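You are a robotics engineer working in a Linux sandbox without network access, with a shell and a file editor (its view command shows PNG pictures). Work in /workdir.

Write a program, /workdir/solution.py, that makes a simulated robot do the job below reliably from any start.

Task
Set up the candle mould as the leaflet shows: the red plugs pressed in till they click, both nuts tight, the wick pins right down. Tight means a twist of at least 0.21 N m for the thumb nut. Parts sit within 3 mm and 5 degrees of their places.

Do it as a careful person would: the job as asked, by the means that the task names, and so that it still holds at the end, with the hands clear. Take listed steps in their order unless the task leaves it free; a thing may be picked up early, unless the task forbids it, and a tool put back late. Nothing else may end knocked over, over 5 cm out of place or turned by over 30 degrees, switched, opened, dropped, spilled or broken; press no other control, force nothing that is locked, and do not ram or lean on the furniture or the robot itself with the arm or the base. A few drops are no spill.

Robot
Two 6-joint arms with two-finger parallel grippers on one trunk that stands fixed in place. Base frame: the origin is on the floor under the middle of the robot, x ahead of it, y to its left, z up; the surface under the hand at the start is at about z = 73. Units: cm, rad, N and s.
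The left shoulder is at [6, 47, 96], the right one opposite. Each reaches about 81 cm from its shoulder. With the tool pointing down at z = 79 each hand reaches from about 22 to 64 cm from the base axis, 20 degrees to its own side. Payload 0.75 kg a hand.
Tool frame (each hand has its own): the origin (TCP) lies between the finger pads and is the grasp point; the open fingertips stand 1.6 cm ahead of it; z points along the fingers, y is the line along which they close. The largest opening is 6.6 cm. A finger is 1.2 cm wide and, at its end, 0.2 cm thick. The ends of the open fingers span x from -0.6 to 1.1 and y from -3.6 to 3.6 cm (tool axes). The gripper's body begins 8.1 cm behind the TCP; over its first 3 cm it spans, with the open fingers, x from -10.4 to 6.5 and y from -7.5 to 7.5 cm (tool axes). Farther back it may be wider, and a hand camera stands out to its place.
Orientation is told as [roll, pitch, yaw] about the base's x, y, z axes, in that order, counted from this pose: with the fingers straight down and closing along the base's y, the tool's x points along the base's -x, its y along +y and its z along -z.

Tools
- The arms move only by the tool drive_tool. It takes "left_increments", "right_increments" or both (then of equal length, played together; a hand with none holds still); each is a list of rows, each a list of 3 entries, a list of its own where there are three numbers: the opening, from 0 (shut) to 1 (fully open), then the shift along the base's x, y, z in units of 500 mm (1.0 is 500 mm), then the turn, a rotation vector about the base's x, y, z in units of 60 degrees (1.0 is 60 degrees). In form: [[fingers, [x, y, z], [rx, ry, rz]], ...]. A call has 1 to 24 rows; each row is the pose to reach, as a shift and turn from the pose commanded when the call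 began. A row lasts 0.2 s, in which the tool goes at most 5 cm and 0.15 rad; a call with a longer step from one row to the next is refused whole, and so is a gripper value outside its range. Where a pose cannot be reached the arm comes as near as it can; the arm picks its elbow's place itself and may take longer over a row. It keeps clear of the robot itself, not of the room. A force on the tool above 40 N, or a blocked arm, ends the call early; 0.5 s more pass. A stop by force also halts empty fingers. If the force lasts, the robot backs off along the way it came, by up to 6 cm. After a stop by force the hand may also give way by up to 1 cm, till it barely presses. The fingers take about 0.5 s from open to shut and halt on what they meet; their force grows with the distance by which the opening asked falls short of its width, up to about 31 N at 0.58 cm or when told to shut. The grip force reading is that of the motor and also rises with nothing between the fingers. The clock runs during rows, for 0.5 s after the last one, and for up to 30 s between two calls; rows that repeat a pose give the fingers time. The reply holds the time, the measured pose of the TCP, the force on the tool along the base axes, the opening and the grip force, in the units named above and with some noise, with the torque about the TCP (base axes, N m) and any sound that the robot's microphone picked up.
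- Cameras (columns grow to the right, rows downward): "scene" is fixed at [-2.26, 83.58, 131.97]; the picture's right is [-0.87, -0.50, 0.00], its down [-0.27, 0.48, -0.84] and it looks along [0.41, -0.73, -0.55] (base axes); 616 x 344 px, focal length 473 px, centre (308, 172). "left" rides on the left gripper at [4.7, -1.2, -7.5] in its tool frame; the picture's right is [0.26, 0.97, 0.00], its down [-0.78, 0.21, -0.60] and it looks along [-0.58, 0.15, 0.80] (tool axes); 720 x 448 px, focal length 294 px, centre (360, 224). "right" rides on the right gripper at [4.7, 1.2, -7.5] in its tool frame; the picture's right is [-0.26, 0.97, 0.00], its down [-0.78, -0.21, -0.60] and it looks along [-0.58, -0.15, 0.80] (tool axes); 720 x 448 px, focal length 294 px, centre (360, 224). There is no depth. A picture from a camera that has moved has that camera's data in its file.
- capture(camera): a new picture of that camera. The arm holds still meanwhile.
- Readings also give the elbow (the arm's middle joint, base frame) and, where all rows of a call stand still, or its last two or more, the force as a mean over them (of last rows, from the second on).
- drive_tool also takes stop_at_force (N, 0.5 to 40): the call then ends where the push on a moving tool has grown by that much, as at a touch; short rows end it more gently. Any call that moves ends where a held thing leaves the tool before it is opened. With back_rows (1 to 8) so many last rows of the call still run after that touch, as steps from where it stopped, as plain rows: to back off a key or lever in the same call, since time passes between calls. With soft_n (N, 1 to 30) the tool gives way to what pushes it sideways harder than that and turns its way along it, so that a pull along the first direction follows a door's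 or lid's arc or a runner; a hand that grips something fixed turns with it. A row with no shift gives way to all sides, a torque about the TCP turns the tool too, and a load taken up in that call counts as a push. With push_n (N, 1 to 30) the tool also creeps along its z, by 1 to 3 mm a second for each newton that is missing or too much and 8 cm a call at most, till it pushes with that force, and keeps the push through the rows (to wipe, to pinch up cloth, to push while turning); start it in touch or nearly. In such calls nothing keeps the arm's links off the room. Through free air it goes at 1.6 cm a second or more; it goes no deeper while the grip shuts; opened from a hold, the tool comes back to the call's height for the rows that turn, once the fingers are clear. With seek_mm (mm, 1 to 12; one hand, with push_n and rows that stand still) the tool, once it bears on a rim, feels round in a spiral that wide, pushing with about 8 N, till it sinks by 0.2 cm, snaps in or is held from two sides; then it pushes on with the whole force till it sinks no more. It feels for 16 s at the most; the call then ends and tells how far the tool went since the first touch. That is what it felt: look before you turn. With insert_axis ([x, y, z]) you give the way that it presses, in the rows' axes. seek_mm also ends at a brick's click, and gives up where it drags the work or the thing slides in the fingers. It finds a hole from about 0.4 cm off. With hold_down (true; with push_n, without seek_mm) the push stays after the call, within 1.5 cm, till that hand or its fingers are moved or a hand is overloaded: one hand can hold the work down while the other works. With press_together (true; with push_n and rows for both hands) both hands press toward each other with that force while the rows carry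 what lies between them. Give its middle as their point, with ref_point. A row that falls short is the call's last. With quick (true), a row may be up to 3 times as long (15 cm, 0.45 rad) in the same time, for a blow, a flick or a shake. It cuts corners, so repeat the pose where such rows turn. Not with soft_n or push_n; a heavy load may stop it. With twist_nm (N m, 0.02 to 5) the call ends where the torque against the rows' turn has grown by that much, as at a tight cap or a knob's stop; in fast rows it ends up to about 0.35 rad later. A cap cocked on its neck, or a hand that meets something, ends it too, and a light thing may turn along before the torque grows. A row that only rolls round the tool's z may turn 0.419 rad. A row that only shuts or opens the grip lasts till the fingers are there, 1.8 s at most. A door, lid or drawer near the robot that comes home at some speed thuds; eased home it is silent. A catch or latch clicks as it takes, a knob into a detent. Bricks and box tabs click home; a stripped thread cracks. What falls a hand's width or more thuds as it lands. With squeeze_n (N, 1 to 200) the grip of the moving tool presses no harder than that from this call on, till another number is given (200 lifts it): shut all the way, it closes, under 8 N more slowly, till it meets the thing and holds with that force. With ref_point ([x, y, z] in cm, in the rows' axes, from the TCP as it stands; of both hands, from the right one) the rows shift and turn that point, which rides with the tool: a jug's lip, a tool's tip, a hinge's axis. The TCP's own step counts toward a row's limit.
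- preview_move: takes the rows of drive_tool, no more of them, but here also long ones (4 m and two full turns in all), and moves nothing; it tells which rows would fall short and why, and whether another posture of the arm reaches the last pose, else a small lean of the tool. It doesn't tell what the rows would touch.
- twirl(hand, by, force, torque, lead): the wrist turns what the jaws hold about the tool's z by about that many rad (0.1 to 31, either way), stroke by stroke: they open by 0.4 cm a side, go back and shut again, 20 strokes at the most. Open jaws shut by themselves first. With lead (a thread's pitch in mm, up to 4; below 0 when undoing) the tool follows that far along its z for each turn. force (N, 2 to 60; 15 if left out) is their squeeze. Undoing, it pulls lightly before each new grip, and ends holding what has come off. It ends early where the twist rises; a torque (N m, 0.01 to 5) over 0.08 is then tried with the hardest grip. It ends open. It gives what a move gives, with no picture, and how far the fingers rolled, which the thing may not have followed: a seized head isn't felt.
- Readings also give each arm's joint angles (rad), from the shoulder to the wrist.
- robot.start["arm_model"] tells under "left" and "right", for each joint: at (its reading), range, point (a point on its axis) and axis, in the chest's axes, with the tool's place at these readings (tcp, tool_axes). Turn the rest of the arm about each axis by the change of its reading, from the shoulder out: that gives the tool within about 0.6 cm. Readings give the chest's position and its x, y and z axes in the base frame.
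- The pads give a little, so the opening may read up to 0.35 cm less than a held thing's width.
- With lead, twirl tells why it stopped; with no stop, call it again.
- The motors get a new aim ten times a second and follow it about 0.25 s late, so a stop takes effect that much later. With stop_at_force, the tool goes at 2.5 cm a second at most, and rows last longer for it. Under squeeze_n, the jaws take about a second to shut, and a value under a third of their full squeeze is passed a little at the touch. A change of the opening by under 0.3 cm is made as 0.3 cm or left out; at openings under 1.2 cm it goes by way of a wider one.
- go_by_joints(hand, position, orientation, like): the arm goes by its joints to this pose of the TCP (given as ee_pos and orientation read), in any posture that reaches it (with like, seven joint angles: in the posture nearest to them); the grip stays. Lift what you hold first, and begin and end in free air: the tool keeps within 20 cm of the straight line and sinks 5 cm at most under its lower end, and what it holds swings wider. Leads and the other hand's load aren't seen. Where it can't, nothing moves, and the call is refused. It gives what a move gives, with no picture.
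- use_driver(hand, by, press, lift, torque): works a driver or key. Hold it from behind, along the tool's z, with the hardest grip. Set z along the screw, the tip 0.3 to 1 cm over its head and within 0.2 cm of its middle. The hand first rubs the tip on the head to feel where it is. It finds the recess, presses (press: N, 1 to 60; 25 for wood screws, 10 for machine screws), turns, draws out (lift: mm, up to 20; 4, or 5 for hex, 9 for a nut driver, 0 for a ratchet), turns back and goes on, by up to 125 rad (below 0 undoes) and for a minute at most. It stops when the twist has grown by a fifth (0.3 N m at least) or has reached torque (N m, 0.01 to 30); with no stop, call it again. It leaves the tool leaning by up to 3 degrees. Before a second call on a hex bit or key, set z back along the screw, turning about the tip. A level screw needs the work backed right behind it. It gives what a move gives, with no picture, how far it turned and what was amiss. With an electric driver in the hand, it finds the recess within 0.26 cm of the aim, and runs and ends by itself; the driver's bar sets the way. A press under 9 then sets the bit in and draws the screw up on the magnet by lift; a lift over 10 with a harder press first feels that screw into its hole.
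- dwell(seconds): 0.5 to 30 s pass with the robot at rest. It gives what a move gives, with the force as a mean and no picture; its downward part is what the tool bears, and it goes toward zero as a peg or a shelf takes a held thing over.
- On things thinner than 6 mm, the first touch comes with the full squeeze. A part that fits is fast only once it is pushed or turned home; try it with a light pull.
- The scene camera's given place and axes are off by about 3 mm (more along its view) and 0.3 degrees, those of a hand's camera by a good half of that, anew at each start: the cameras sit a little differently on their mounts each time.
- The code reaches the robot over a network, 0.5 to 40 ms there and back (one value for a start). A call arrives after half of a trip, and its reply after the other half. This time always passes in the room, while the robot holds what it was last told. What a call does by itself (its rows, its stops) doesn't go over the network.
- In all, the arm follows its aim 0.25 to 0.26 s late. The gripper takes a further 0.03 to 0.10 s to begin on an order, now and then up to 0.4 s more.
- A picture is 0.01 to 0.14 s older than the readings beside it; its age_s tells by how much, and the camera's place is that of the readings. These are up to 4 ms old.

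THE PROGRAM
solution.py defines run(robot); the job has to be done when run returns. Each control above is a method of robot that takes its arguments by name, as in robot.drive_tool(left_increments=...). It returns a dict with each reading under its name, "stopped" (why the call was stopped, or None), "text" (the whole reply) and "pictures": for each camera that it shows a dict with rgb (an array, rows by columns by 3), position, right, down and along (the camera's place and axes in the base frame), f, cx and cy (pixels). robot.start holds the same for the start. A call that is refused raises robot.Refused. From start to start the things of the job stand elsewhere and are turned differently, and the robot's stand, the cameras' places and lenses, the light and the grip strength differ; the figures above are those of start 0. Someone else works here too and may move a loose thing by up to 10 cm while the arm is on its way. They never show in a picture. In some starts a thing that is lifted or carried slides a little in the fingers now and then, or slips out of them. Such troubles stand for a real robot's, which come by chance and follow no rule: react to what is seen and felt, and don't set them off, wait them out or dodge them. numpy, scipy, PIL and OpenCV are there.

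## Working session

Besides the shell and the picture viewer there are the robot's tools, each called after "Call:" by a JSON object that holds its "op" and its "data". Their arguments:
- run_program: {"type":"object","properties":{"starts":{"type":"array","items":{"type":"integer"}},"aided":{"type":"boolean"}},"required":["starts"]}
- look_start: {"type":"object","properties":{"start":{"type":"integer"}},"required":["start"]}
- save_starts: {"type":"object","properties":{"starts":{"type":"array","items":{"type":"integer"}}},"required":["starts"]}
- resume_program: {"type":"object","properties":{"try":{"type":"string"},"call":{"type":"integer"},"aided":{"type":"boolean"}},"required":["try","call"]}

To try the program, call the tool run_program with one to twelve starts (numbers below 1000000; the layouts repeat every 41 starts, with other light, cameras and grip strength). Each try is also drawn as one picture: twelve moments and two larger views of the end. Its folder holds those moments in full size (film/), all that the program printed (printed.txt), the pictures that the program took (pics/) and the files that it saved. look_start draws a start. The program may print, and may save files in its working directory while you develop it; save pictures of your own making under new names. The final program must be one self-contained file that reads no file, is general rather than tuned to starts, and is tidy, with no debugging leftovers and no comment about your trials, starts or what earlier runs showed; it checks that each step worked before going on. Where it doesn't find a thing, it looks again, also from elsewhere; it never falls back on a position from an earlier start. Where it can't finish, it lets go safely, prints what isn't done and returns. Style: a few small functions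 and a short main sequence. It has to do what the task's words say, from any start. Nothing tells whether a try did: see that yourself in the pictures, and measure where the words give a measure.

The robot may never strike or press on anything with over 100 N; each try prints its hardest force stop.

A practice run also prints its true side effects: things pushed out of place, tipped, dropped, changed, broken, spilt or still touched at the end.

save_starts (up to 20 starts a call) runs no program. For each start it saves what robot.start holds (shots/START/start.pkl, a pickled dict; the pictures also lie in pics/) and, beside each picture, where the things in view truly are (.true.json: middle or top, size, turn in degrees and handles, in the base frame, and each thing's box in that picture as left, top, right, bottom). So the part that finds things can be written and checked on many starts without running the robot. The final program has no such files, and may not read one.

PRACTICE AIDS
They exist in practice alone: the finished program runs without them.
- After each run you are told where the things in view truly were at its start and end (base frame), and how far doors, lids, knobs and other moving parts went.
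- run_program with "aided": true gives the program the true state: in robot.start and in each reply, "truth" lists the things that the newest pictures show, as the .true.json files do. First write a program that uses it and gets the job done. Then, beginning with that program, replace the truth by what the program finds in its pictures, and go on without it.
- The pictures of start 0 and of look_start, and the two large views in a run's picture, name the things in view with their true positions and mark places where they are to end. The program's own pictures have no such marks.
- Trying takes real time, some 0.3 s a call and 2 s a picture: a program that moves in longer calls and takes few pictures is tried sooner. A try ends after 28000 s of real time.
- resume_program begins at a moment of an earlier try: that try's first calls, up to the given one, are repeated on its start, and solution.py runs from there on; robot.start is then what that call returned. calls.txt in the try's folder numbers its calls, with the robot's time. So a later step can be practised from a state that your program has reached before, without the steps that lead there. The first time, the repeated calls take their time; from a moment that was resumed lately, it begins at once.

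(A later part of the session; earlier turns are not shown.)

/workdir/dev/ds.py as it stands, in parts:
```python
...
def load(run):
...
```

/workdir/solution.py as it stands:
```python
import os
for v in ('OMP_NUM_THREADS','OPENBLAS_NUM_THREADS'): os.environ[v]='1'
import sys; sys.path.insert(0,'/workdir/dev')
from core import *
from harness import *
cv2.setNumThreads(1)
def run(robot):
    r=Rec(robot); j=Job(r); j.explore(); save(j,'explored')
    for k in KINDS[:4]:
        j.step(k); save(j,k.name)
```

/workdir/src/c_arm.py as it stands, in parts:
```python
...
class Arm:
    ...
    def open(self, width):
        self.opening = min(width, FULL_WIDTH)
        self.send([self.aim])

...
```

Call:
{"op": "run_program", "data": {"starts": [8,0,12,3], "aided": true}}

```text
start 8: the program crashed; ended at 178 s after 91 calls; force stops 1, the hardest at 44 N; side effects: mould plug3 is still touched; picture: runs/015_start8/film.png
truly, at the start (base frame, cm): pouring pan middle [26.5, -4.0, 73.7], turned -90.0 degrees; wick bar middle [34.2, -3.9, 73.6], turned -96.0 degrees; mould tube middle [41.9, -33.5, 77.2], turned 156.0 degrees; wick pin middle [53.2, -19.5, 80.0], turned -90.0 degrees; mould tube middle [35.3, -27.8, 77.2], turned 163.0 degrees; wick pin middle [53.2, -22.9, 80.0], turned -90.0 degrees; mould tube middle [50.8, -3.0, 77.2], turned -13.0 degrees; wick pin middle [53.2, -26.3, 80.0], turned -90.0 degrees; mould tube middle [46.1, -25.7, 77.2], turned 57.0 degrees; wick pin middle [53.2, -29.7, 80.0], turned -90.0 degrees; rubber plug middle [30.1, 29.0, 74.2], turned -11.0 degrees; rubber plug middle [24.0, 20.2, 74.2], turned -89.0 degrees; rubber plug middle [50.3, 21.5, 74.2], turned -73.0 degrees; rubber plug middle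 [31.5, 19.4, 74.2], turned -20.0 degrees; thumb nut middle [49.2, 30.0, 73.7], turned -65.0 degrees; thumb nut middle [50.4, 6.2, 73.7], turned -111.0 degrees
truly, at the end (base frame, cm): pouring pan middle [26.5, -4.0, 73.7], turned -90.0 degrees; wick bar middle [34.2, -3.9, 73.6], turned -96.0 degrees; mould tube middle [41.9, -33.5, 77.2], turned 156.0 degrees; wick pin middle [53.2, -19.5, 80.0], turned -90.0 degrees; mould tube middle [35.3, -27.8, 77.2], turned 163.0 degrees; wick pin middle [53.2, -22.9, 80.0], turned -90.0 degrees; mould tube middle [50.8, -3.0, 77.2], turned -13.0 degrees; wick pin middle [53.2, -26.3, 80.0], turned -90.0 degrees; mould tube middle [46.1, -25.7, 77.2], turned 57.0 degrees; wick pin middle [53.2, -29.7, 80.0], turned -90.0 degrees; rubber plug middle [30.1, 29.0, 74.2], turned -11.0 degrees; rubber plug middle [24.0, 20.2, 74.2], turned -89.0 degrees; rubber plug middle [45.2, -7.5, 75.4], turned -36.0 degrees; rubber plug middle [45.2, -2.5, 75.6], turned -60.0 degrees; thumb nut middle [49.2, 30.0, 73.7], turned -65.0 degrees; thumb nut middle [50.4, 6.2, 73.7], turned -111.0 degrees
    [[-0.8, 0.0, -0.1]]
      probe [ 0.05 -0.04  1.38] [ 0. -0. -0.] [-2.2, 3.6, 1.4] 3.78 
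      down [ 0.09 -0.09  1.38] [-0.  -0.1  0.1] [-2.1, 1.2, 2.5] 3.88 
      1 [ 0.07 -0.07  1.19] [-0.3 -0.   0.3] [-2.1, 4.4, 31.4] 3.88  snap
    check [-0.6 -0.2  0.5] [-0.1  0.4 -0. ] 0.8 43
  pick plug [-13.7  19.4   0. ] left tilt 20 0 hd -12 moved [0.01 0.01 0.  ] 0.9 62 to [ 0.  -2.5  1.2] hd -52 cost 0.7 t 149.5
       [[0.5, 0.5, -0.1]]
    width 2.87 28.8 off [ 0.12 -0.03  0.1 ]
    in hand [-0.1 -0.   1.6] [ 0.1 -0.3 -0. ] 0.77 49 base 0.68 45 [ 0.  -0.3  0.2]
       [[0.4, 0.5, -0.3]]
      probe [ 0.11 -0.17  2.01] [ 0.  -0.6  0.2] [-2.4, 2.4, 6.5] 3.85 
    in hand [-0.3  0.   0.3] [0.3 0.2 0. ] 0.82 49 base 0.7 45 [-0.1  0.1  0. ]
       [[0.3, 1.1, -0.9]]
      probe [-0.03  0.01  1.45] [ 0.  -0.1  0.1] [-2.9, 2.6, 4.8] 3.85 
      down [-0.03  0.    1.45] [ 0.  -0.1  0.1] [-3.9, 3.2, 3.3] 3.85 
    STOP ["left joints allow a turn about the tool's z of: [2.967, -2.967]", 'stops so far: 1, the hardest at 44 N', 'stopped in row 4 (left hand): the force on the tool passed its limit at 44 N (the readings are from after the stop); the commanded pose is now the measured one']
Traceback (most recent call last):
  File "solution.py", line 10, in run
    j.step(k); save(j,k.name)
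    ~~~~~~^^^
  File "/workdir/dev/core.py", line 1199, in step
    self.fill(kind, y)
    ~~~~~~~~~^^^^^^^^^
  File "/workdir/dev/core.py", line 1186, in fill
    self.move(carry)
    ~~~~~~~~~^^^^^^^
  File "/workdir/dev/core.py", line 1177, in move
    (self.insert if on_mould(carry.end) else self.set_down)(arm, carry.end)
    ~~~~~~~~~~~~~~~~~~~~~~~~~~~~~~~~~~~~~~~~~~~~~~~~~~~~~~~^^^^^^^^^^^^^^^^
  File "/workdir/dev/core.py", line 1158, in insert
    arm.press(arm.grip[:3, 3], kind.push * share)  #D
    ~~~~~~~~~^^^^^^^^^^^^^^^^^^^^^^^^^^^^^^^^^^^^
  File "/workdir/dev/core.py", line 619, in press
    self.send(list(np.linspace(self.aim, aim, 4)[1:]) + [aim])
    ~~~~~~~~~^^^^^^^^^^^^^^^^^^^^^^^^^^^^^^^^^^^^^^^^^^^^^^^^^
  File "/workdir/dev/core.py", line 576, in send
    raise Stopped(why)
core.Stopped: stopped in row 4 (left hand): the force on the tool passed its limit at 44 N (the readings are from after the stop); the commanded pose is now the measured one

start 0: the program crashed; ended at 117 s after 54 calls; force stops 0; side effects: none; picture: runs/015_start0/film.png
truly, at the start (base frame, cm): pouring pan middle [31.5, 11.0, 73.7], turned -97.0 degrees; wick bar middle [44.0, 12.5, 73.6], turned 92.0 degrees; mould tube middle [45.5, -23.8, 77.2], turned 6.0 degrees; wick pin middle [58.2, -9.5, 80.0], turned -90.0 degrees; mould tube middle [49.3, -15.2, 77.2], turned 97.0 degrees; wick pin middle [58.2, -12.9, 80.0], turned -90.0 degrees; wick pin middle [58.2, -16.3, 80.0], turned -90.0 degrees; mould tube middle [56.8, 13.0, 77.2], turned -106.0 degrees; wick pin middle [58.2, -19.7, 80.0], turned -90.0 degrees; rubber plug middle [32.9, 40.2, 74.2], turned -1.0 degrees; rubber plug middle [30.2, 31.3, 74.2], turned -100.0 degrees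; rubber plug middle [50.0, 32.2, 74.2], turned 154.0 degrees; rubber plug middle [40.4, 33.9, 74.2], turned -95.0 degrees; thumb nut middle [59.5, 41.8, 73.7], turned -148.0 degrees; thumb nut middle [56.2, 29.2, 73.7], turned -164.0 degrees; green gift box left lid wing middle [33.0, -64.6, 73.1], turned to 0.0 degrees (shut 90.0, open 0.0)
truly, at the end (base frame, cm): pouring pan middle [31.5, 11.0, 73.7], turned -97.0 degrees; wick bar middle [44.0, 12.5, 73.6], turned 92.0 degrees; wick pin middle [58.2, -9.5, 80.0], turned -90.0 degrees; mould tube middle [49.3, -15.2, 77.2], turned 97.0 degrees; wick pin middle [58.2, -12.9, 80.0], turned -90.0 degrees; mould tube middle [33.0, -19.9, 77.2], turned 145.0 degrees; wick pin middle [58.2, -16.3, 80.0], turned -90.0 degrees; mould tube middle [56.8, 13.0, 77.2], turned -106.0 degrees; wick pin middle [58.2, -19.7, 80.0], turned -90.0 degrees; rubber plug middle [32.9, 40.2, 74.2], turned -1.0 degrees; rubber plug middle [30.2, 31.3, 74.2], turned -100.0 degrees; rubber plug middle [49.9, 38.5, 74.2], turned 150.0 degrees; rubber plug middle [40.4, 33.9, 74.2], turned -95.0 degrees; thumb nut middle [59.5, 41.8, 73.7], turned -148.0 degrees; thumb nut middle [56.2, 29.2, 73.7], turned -164.0 degrees; tea packet middle [33.7, -39.0, 73.9], turned -90.0 degrees
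truly, parts that move: green gift box left lid wing turns from 90 (shut) to 0 (open) degrees: 0 at the start, 0 to 0 on the way, 0 at the end
left tips [ 0.04  0.07 -0.07] 0.83 base [51.01  8.66  0.93  0.   -0.04 -0.03] 0.97 162
right tips [-0.11 -0.03 -0.08] 0.98 base [-1.52 -0.48 -1.77 -0.03  0.05  0.02] 0.96 163
leaflet [11.72 -2.   -0.01  0.    0.    0.  ] 0.9 block [  7.97 -24.48   0.06   0.    -0.     0.  ] 0.87
  found plug [-0.26 22.25] 0.91 649
  found plug [-9.84 23.86] 0.87 666
  found plug [-20.01  21.3 ] 0.89 419
  found plug [-17.31  30.23] 0.87 358
  found tube [ -0.93 -25.19] 0.84 883
  found tube [-17.14 -29.95] 0.84 487
  found tube [6.62 3.  ] 0.8 1531
  found tube [ -4.64 -33.76] 0.79 875
  found pan [-18.66   0.98] 0.92 845
  found bar [-6.24  2.45] 0.68 1984
  found nut [ 5.95 19.22] 0.84 768
  found nut [ 9.27 31.86] 0.83 723
  found pin [  7.99 -22.81] 0.88 324
  found pin [  8.05 -29.59] 0.87 264
  found pin [  8.01 -19.4 ] 0.85 349
  found pin [  8.   -26.19] 0.81 297
== checkpoint explored call 52 t 90.8 {'cpu': (0, 5), 'go_by_joints': (2, 3), 'drive_tool': (27, 143), 'capture': (23, 42)}
  pick plug [-0.3 22.2  0. ] left tilt 28 0 hd -67 moved [0.2  0.41 0.02] 0.29 61 to [ 0.  -7.5  1.2] hd -46 cost 0.8 t 117.3
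Traceback (most recent call last):
  File "solution.py", line 10, in run
    j.step(k); save(j,k.name)
    ~~~~~~^^^
  File "/workdir/dev/core.py", line 1199, in step
    self.fill(kind, y)
    ~~~~~~~~~^^^^^^^^^
  File "/workdir/dev/core.py", line 1186, in fill
    self.move(carry)
    ~~~~~~~~~^^^^^^^
  File "/workdir/dev/core.py", line 1176, in move
    self.pick(carry)
    ~~~~~~~~~^^^^^^^
  File "/workdir/dev/core.py", line 1082, in pick
    raise Lost(f"a {kind.name} is not where it was")
core.Lost: a plug is not where it was

start 12: the program crashed; ended at 352 s after 192 calls; force stops 0; side effects: mould plug0 is still touched; picture: runs/015_start12/film.png
truly, at the start (base frame, cm): pouring pan middle [36.7, -13.3, 73.7], turned -84.0 degrees; wick bar middle [46.8, -7.1, 73.6], turned -86.0 degrees; mould tube middle [60.7, -16.7, 77.2], turned -94.0 degrees; wick pin middle [63.2, -24.5, 80.0], turned -90.0 degrees; mould tube middle [45.0, -41.7, 77.2], turned -113.0 degrees; wick pin middle [63.2, -27.9, 80.0], turned -90.0 degrees; mould tube middle [49.6, -33.7, 77.2], turned -61.0 degrees; wick pin middle [63.2, -31.3, 80.0], turned -90.0 degrees; mould tube middle [36.4, -36.6, 77.2], turned -41.0 degrees; wick pin middle [63.2, -34.7, 80.0], turned -90.0 degrees; rubber plug middle [37.6, 24.4, 74.2], turned -58.0 degrees; rubber plug middle [40.1, 16.4, 74.2], turned -113.0 degrees; rubber plug middle [51.9, 15.7, 74.2], turned -90.0 degrees; rubber plug middle [46.2, 15.0, 74.2], turned -90.0 degrees; thumb nut middle [71.1, 22.7, 73.7], turned 38.0 degrees; thumb nut middle [39.7, 6.5, 73.7], turned 124.0 degrees
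truly, at the end (base frame, cm): pouring pan middle [36.7, -13.3, 73.7], turned -84.0 degrees; wick bar middle [46.8, -7.1, 73.6], turned -86.0 degrees; mould tube middle [60.7, -16.7, 77.2], turned -94.0 degrees; mould tube middle [36.4, -36.6, 77.2], turned -41.0 degrees; rubber plug middle [55.2, 2.6, 76.6], turned -74.0 degrees; rubber plug middle [55.2, -2.5, 75.4], turned -127.0 degrees; rubber plug middle [55.2, -7.5, 75.4], turned -155.0 degrees; rubber plug middle [55.2, -12.5, 75.4], turned -178.0 degrees; thumb nut middle [71.1, 22.7, 73.7], turned 38.0 degrees; thumb nut middle [39.7, 6.5, 73.7], turned 124.0 degrees; mould leaflet middle [78.5, -8.5, 86.3], turned -90.0 degrees
47 cost 0.0 t 252.9
       [[0.0, 0.7, -0.1]]
    width 2.83 30.4 off [ 0.07 -0.12 -0.03]
    in hand [ 2.1  0.2 -0.2] [ 0.4 -0.3  0. ] 0.69 52 base 1.0 48 [-0.1  0.1 -0. ]
       [[0.2, 0.7, -0.2]]
    check [ 0.9  0.5 -0.1] [ 0.5  0.4 -0. ] 0.8 69
  pick plug [-18.  18.   0.] right tilt 28 0 hd 62 moved [-0.01 -0.13 -0.02] 0.89 61 to [0.  2.5 1.2] hd 54 cost 0.6 t 279.1
       [[-0.5, 1.3, 0.4]]
    width 2.83 33.0 off [ 0.27 -0.    0.24]
    in hand [-0.2 -0.1  0.3] [-0.  1. -0.] 0.55 48 base 0.56 36 [-0.  0. -0.]
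       [[-0.2, -0.6, 0.2]]
      probe [0.02 0.04 1.44] [ 0.  -0.1  0.1] [-1.5, -1.4, 2.4] 3.89 
      down [0.04 0.03 1.37] [-0.  -0.2  0.2] [0.0, 0.3, 1.4] 3.89 
      1 [ 0.03 -0.06  1.  ] [-0.1 -0.1  0. ] [2.0, 0.3, 28.4] 3.89  snap
    check [-0.6  0.2  0.1] [0.2 0.7 0. ] 0.91 43
  pick plug [-17.6  29.4   0.1] left tilt 0 0 hd -35 moved [-0.    0.01 -0.03] 0.84 68 to [-18.  18.   0.] hd -47 cost 0.0 t 311.8
       [[-1.2, -0.1, -0.2]]
    width 2.8 29.9 off [-0.05 -0.   -0.03]
    in hand [1.2 0.  0.5] [-0.7  0.   0. ] 0.59 52 base 1.0 27 [-0.2  0.  -0.4]
       [[-1.0, 0.9, -0.6]]
    check [-0.3 -0.3 -0.4] [ 0.3  0.  -0. ] 0.84 69
  pick plug [-18.  18.   0.] right tilt 35 0 hd 62 moved [-0.09  0.03 -0.05] 0.9 60 to [0.  7.5 1.2] hd 57 cost 0.9 t 338.9
       [[0.1, 0.2, 0.3]]
    width 2.83 32.8 off [0.28 0.06 0.21]
    in hand [1.4 0.  0.2] [ 0.9 -0.3  0. ] 0.46 47 base 0.72 47 [-0.1 -0.   0.1]
       [[-0.8, -0.0, 0.3]]
Traceback (most recent call last):
  File "solution.py", line 10, in run
    j.step(k); save(j,k.name)
    ~~~~~~^^^
  File "/workdir/dev/core.py", line 1199, in step
    self.fill(kind, y)
    ~~~~~~~~~^^^^^^^^^
  File "/workdir/dev/core.py", line 1186, in fill
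    self.move(carry)
    ~~~~~~~~~^^^^^^^
  File "/workdir/dev/core.py", line 1177, in move
    (self.insert if on_mould(carry.end) else self.set_down)(arm, carry.end)
    ~~~~~~~~~~~~~~~~~~~~~~~~~~~~~~~~~~~~~~~~~~~~~~~~~~~~~~~^^^^^^^^^^^^^^^^
  File "/workdir/dev/core.py", line 1148, in insert
    arm.glide(at(kind.mouth - 0.7, x, y), pace=0.35)
    ~~~~~~~~~^^^^^^^^^^^^^^^^^^^^^^^^^^^^^^^^^^^^^^^
  File "/workdir/dev/core.py", line 597, in glide
    raise Trouble(f"out of the {self.side} arm's reach")
core.Trouble: out of the right arm's reach

start 3: the program crashed; ended at 182 s after 93 calls; force stops 0; side effects: none; picture: runs/015_start3/film.png
truly, at the start (base frame, cm): wick bar middle [34.2, -9.3, 73.6], turned 85.0 degrees; mould tube middle [33.1, -37.0, 77.2], turned 147.0 degrees; wick pin middle [48.2, -24.5, 80.0], turned -90.0 degrees; mould tube middle [32.0, -28.1, 77.2], turned -74.0 degrees; wick pin middle [48.2, -27.9, 80.0], turned -90.0 degrees; mould tube middle [45.8, -18.5, 77.2], turned -29.0 degrees; wick pin middle [48.2, -31.3, 80.0], turned -90.0 degrees; mould tube middle [43.2, -39.9, 77.2], turned -122.0 degrees; wick pin middle [48.2, -34.7, 80.0], turned -90.0 degrees; rubber plug middle [33.8, 20.9, 74.2], turned -5.0 degrees; rubber plug middle [34.5, 9.0, 74.2], turned -88.0 degrees; thumb nut middle [45.6, 7.6, 73.7], turned 127.0 degrees; thumb nut middle [47.6, 15.4, 73.7], turned 136.0 degrees; mould leaflet middle [62.0, 3.0, 86.3], turned -89.0 degrees; beeswax tealight middle [32.7, -54.5, 73.8], turned -90.0 degrees; tea packet middle [23.7, -54.0, 73.9], turned -90.0 degrees
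truly, at the end (base frame, cm): pouring pan middle [25.2, -4.1, 73.7], turned -89.0 degrees; wick bar middle [34.2, -9.3, 73.6], turned 85.0 degrees; mould tube middle [33.1, -37.0, 77.2], turned 147.0 degrees; wick pin middle [48.2, -24.5, 80.0], turned -90.0 degrees; mould tube middle [32.0, -28.1, 77.2], turned -74.0 degrees; wick pin middle [48.2, -27.9, 80.0], turned -90.0 degrees; mould tube middle [45.8, -18.5, 77.2], turned -29.0 degrees; wick pin middle [48.2, -31.3, 80.0], turned -90.0 degrees; mould tube middle [43.2, -39.9, 77.2], turned -122.0 degrees; wick pin middle [48.2, -34.7, 80.0], turned -90.0 degrees; rubber plug middle [20.8, 25.6, 74.2], turned 12.0 degrees; rubber plug middle [22.2, 20.4, 74.2], turned -120.0 degrees; rubber plug middle [40.2, -7.5, 75.5], turned 17.0 degrees; rubber plug middle [40.2, -12.5, 75.4], turned -141.0 degrees; thumb nut middle [45.6, 7.6, 73.7], turned 127.0 degrees; thumb nut middle [47.6, 15.4, 73.7], turned 136.0 degrees
truly, parts that move: green gift box lid flap turns from 90 (shut) to 0 (open) degrees: 0 at the start, 0 to 0 on the way, 0 at the end
an [-14.98   0.94] 0.91 1045
  found bar [-5.98 -4.32] 0.66 1784
  found nut [ 5.33 12.59] 0.87 733
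  found nut [ 7.37 20.38] 0.83 760
  found pin [  8.03 -22.82] 0.93 290
  found pin [  8.03 -19.43] 0.91 317
  found pin [  8.07 -29.68] 0.91 279
  found pin [  8.07 -26.26] 0.89 305
== checkpoint explored call 52 t 89.8 {'cpu': (0, 5), 'go_by_joints': (2, 4), 'drive_tool': (27, 141), 'capture': (23, 42)}
  pick plug [-5.7 14.   0. ] left tilt 35 0 hd -6 moved [ 0.01  0.01 -0.  ] 0.88 60 to [ 0.  -7.5  1.2] hd -61 cost 0.9 t 115.6
       [[-0.4, -0.3, 0.0]]
    width 2.84 29.7 off [0.17 0.03 0.24]
    in hand [-0.   0.   0.4] [-0.4 -1.1 -0. ] 0.78 47 base 0.74 64 [ 0.1 -0.1  0.2]
       [[0.0, -0.9, 0.2]]
      probe [-0.01 -0.02  1.46] [-0.1 -0.   0.1] [-2.3, 5.2, 1.5] 3.86 
      down [ 0.03 -0.08  1.43] [-0.1 -0.3  0.1] [-1.9, 4.3, 5.6] 3.86 
      1 [-0.02 -0.04  1.14] [-0.1  0.1  0.2] [-2.6, 4.9, 30.3] 3.86  snap
    check [-0.6 -0.2  0.4] [-0.2  0.5  0. ] 0.85 43
  pick plug [-6.4 25.9 -0. ] left tilt 20 0 hd -80 moved [0.04 0.   0.02] 0.87 61 to [ 0.  -2.5  1.2] hd -58 cost 0.7 t 148.4
       [[0.5, 0.2, -0.5]]
    width 2.79 32.7 off [ 0.06 -0.04  0.11]
    in hand [ 0.1 -0.1  1. ] [-0.6 -0.1 -0. ] 0.6 47 base 0.82 46 [0.1 0.2 0.2]
       [[-0.3, 1.0, -0.5]]
      probe [-0.04 -0.07  1.46] [ 0.  -0.1  0.1] [-2.4, 2.7, 2.8] 3.85 
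      down [-0.04 -0.08  1.45] [ 0.  -0.1  0.1] [-2.2, 2.3, 2.9] 3.85 
      1 [-0.04 -0.11  1.24] [-0.3 -0.1  0.3] [-0.4, 0.6, 32.0] 3.85 
      1.2 [-0.04 -0.12  1.22] [-0.4 -0.1  0.3] [-2.8, 4.9, 38.0] 3.85 
    check [0.3 0.  0.9] [ 0.1 -0.2 -0. ] 0.8 61
  pick plug [-19.2  20.3   0. ] left tilt 10 0 hd -174 moved [-0.17 -0.07  0.  ] 0.3 68 to [0.  2.5 1.2] hd -56 cost 1.1 t 181.8
Traceback (most recent call last):
  File "solution.py", line 10, in run
    j.step(k); save(j,k.name)
    ~~~~~~^^^
  File "/workdir/dev/core.py", line 1199, in step
    self.fill(kind, y)
    ~~~~~~~~~^^^^^^^^^
  File "/workdir/dev/core.py", line 1186, in fill
    self.move(carry)
    ~~~~~~~~~^^^^^^^
  File "/workdir/dev/core.py", line 1176, in move
    self.pick(carry)
    ~~~~~~~~~^^^^^^^
  File "/workdir/dev/core.py", line 1082, in pick
    raise Lost(f"a {kind.name} is not where it was")
core.Lost: a plug is not where it was
```

```bash
cd /workdir; grep -H "==" runs/015_*/printed.txt; ls -l --time-style=full-iso runs/015_*/{solution.py,printed.txt} | awk '{print $7,$9}'
```

```text
runs/015_start0/printed.txt:== checkpoint explored call 52 t 90.8 {'cpu': (0, 5), 'go_by_joints': (2, 3), 'drive_tool': (27, 143), 'capture': (23, 42)}
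runs/015_start12/printed.txt:== checkpoint explored call 53 t 91.0 {'cpu': (0, 5), 'go_by_joints': (2, 3), 'drive_tool': (28, 138), 'capture': (23, 44)}
runs/015_start3/printed.txt:== checkpoint explored call 52 t 89.8 {'cpu': (0, 5), 'go_by_joints': (2, 4), 'drive_tool': (27, 141), 'capture': (23, 42)}
runs/015_start8/printed.txt:== checkpoint explored call 52 t 93.7 {'cpu': (0, 4), 'go_by_joints': (2, 3), 'drive_tool': (27, 148), 'capture': (23, 43)}
11:09:16.242737614 runs/015_start0/printed.txt
11:04:54.160304252 runs/015_start0/solution.py
11:15:55.275166305 runs/015_start12/printed.txt
11:04:49.386014616 runs/015_start12/solution.py
11:11:30.122731601 runs/015_start3/printed.txt
11:04:49.284129899 runs/015_start3/solution.py
11:11:30.966731564 runs/015_start8/printed.txt
11:04:54.375306982 runs/015_start8/solution.py
```

```bash
cd /workdir/src; python3 -c "
import pickle
s=pickle.load(open('../shots/5/start.pkl','rb')); print(s['arm_model']['left'])"; python3 - <<'E'
import pickle,re,numpy as np
o=pickle.load(open('../runs/013_start8/prev.pkl','rb'))
for side,T,q,t in o:
    if ('stretched' in t or 'at its end' in t): print(q.round(2),t[:150])
print(sorted(round(q[2],2) for side,T,q,t in o if t=='every row is in reach')[:10],sorted(round(q[4],2) for side,T,q,t in o if t=='every row is in reach')[-10:])
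E
```

```text
{'at': [0.88872, 0.2063, 0.0, 1.47149, 0.0, 1.48248, 0.88401], 'range': [[-3.05433, 3.05433], [-1.81514, 1.22173], [0.0, 0.0], [0.03491, 3.10669], [-3.05433, 3.05433], [-1.8326, 2.19911], [-3.05433, 3.05433]], 'point': [[6.0, 47.0, -4.8], [6.0, 47.0, 0.0], [6.0, 47.0, 0.0], [13.55, 37.71, 28.14], [26.08, 22.27, 26.01], [32.35, 14.55, 24.94], [32.23, 14.7, 14.47]], 'axis': [[0.0, 0.0, -1.0], [0.7762, 0.6305, 0.0], [0.0, 0.0, 0.0], [0.7762, 0.6305, 0.0], [-0.6269, 0.7718, 0.1067], [0.7762, 0.6305, -0.0001], [0.0117, -0.0143, 0.9998]], 'slides': [False, False, False, False, False, False, False], 'tcp': [32.13, 14.84, 4.97], 'tool_axes': [[-0.9999, 0.0037, 0.011], [0.0039, 0.9999, 0.0143], [-0.0109, 0.0143, -0.9998]]}
[-1.1   0.5   1.06  0.    1.59 -0.  ] left hand would fall short: row 1 (row 1: joint 5 at its end (1 is at the shoulder); short by 2.5 cm and 0.192 rad; another posture of the arm reaches
[-1.25  0.94  0.89 -0.    0.7  -0.  ] left hand would fall short: row 1 (row 1: the arm is stretched; short by 1.1 cm and 0.052 rad; another posture of the arm reaches the last pose)
[-1.22  0.73  0.78  0.07  1.03 -0.13] left hand would fall short: row 1, 2 (row 1: the arm is stretched; short by 7.6 cm and 0.332 rad; another posture of the arm reaches the last pose)
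[-1.09  0.57  1.06 -0.34  0.99  0.62] left hand would fall short: row 1 (row 1: the arm is stretched; short by 2.6 cm and 0.175 rad; another posture of the arm reaches the last pose)
[-1.15  0.82  0.76  0.    1.56 -1.41] left hand would fall short: row 1, 2 (row 1: the arm is stretched; short by 4.3 cm and 0.07 rad; another posture of the arm reaches the last pose)
[-1.32  0.75  0.67 -0.13  1.41  0.39] left hand would fall short: row 1, 2 (row 1: the arm is stretched; short by 7.1 cm and 0.436 rad; another posture of the arm reaches the last pose)
[-1.11  1.14  0.7   0.    1.3   1.68] left hand would fall short: row 1, 2 (row 1: joint 2 at its end (1 is at the shoulder); short by 3.2 cm and 0.349 rad; another posture of the arm reac
[-1.1   0.74  0.94 -0.    1.11  0.  ] left hand would fall short: row 1 (row 1: the arm is stretched; short by 3.5 cm and 0.175 rad; another posture of the arm reaches the last pose)
[-1.12  1.08  0.84  0.    1.23 -0.  ] left hand would fall short: row 1 (row 1: joint 2 at its end (1 is at the shoulder); short by 0.6 cm and 0.017 rad; another posture of the arm reaches
[-1.12  1.08  0.83  0.    1.23 -0.  ] left hand would fall short: row 1 (row 1: joint 2 at its end (1 is at the shoulder); short by 0.7 cm and 0.035 rad; another posture of the arm reaches
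[-1.11  1.11  0.6   0.    1.43  1.11] left hand would fall short: row 1, 2 (row 1: the arm is stretched; short by 4.9 cm and 0.471 rad; another posture of the arm reaches the last pose)
[-1.16  1.    0.85  0.    0.94 -0.  ] left hand would fall short: row 1 (row 1: the arm is stretched; short by 1.1 cm and 0.052 rad; another posture of the arm reaches the last pose)
[-1.4   1.03  0.75  0.    1.36 -0.  ] left hand would fall short: row 1, 2 (row 1: the arm is stretched; short by 1.0 cm and 0.052 rad; no clear posture reaches the last pose from here)
[ 1.03  0.4   1.21  0.    1.53 -0.  ] right hand would fall short: row 1 (row 1: the arm is stretched; short by 0.5 cm and 0.035 rad; another posture of the arm reaches the last pose)
[1.22 0.67 0.76 0.   1.71 0.  ] right hand would fall short: row 1, 2 (row 1: joint 5 at its end (1 is at the shoulder); short by 6.0 cm and 0.349 rad; another posture of the arm rea
[1.22 0.56 1.08 0.   0.9  0.  ] right hand would fall short: row 1, 2 (row 1: the arm is stretched; short by 1.6 cm and 0.07 rad; no clear posture reaches the last pose from here; it
[1.24 0.67 0.77 0.   1.71 0.44] right hand would fall short: row 1, 2 (row 1: the arm is stretched; short by 5.6 cm and 0.227 rad; another posture of the arm reaches the last pose)
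[ 0.96  0.78  0.68  0.61  1.62 -1.44] right hand would fall short: row 1, 2 (row 1: the arm is stretched; short by 5.3 cm and 0.559 rad; another posture of the arm reaches the last pose)
[ 1.15  0.96  0.72  0.    1.46 -0.  ] right hand would fall short: row 1, 2 (row 1: the arm is stretched; short by 4.5 cm and 0.192 rad; no clear posture reaches the last pose from here; i
[np.float64(0.88), np.float64(0.97), np.float64(0.98), np.float64(1.0), np.float64(1.02), np.float64(1.06), np.float64(1.09), np.float64(1.1), np.float64(1.1), np.float64(1.11)] [np.float64(1.41), np.float64(1.42), np.float64(1.42), np.float64(1.46), np.float64(1.46), np.float64(1.47), np.float64(1.49), np.float64(1.51), np.float64(1.51), np.float64(1.55)]
```

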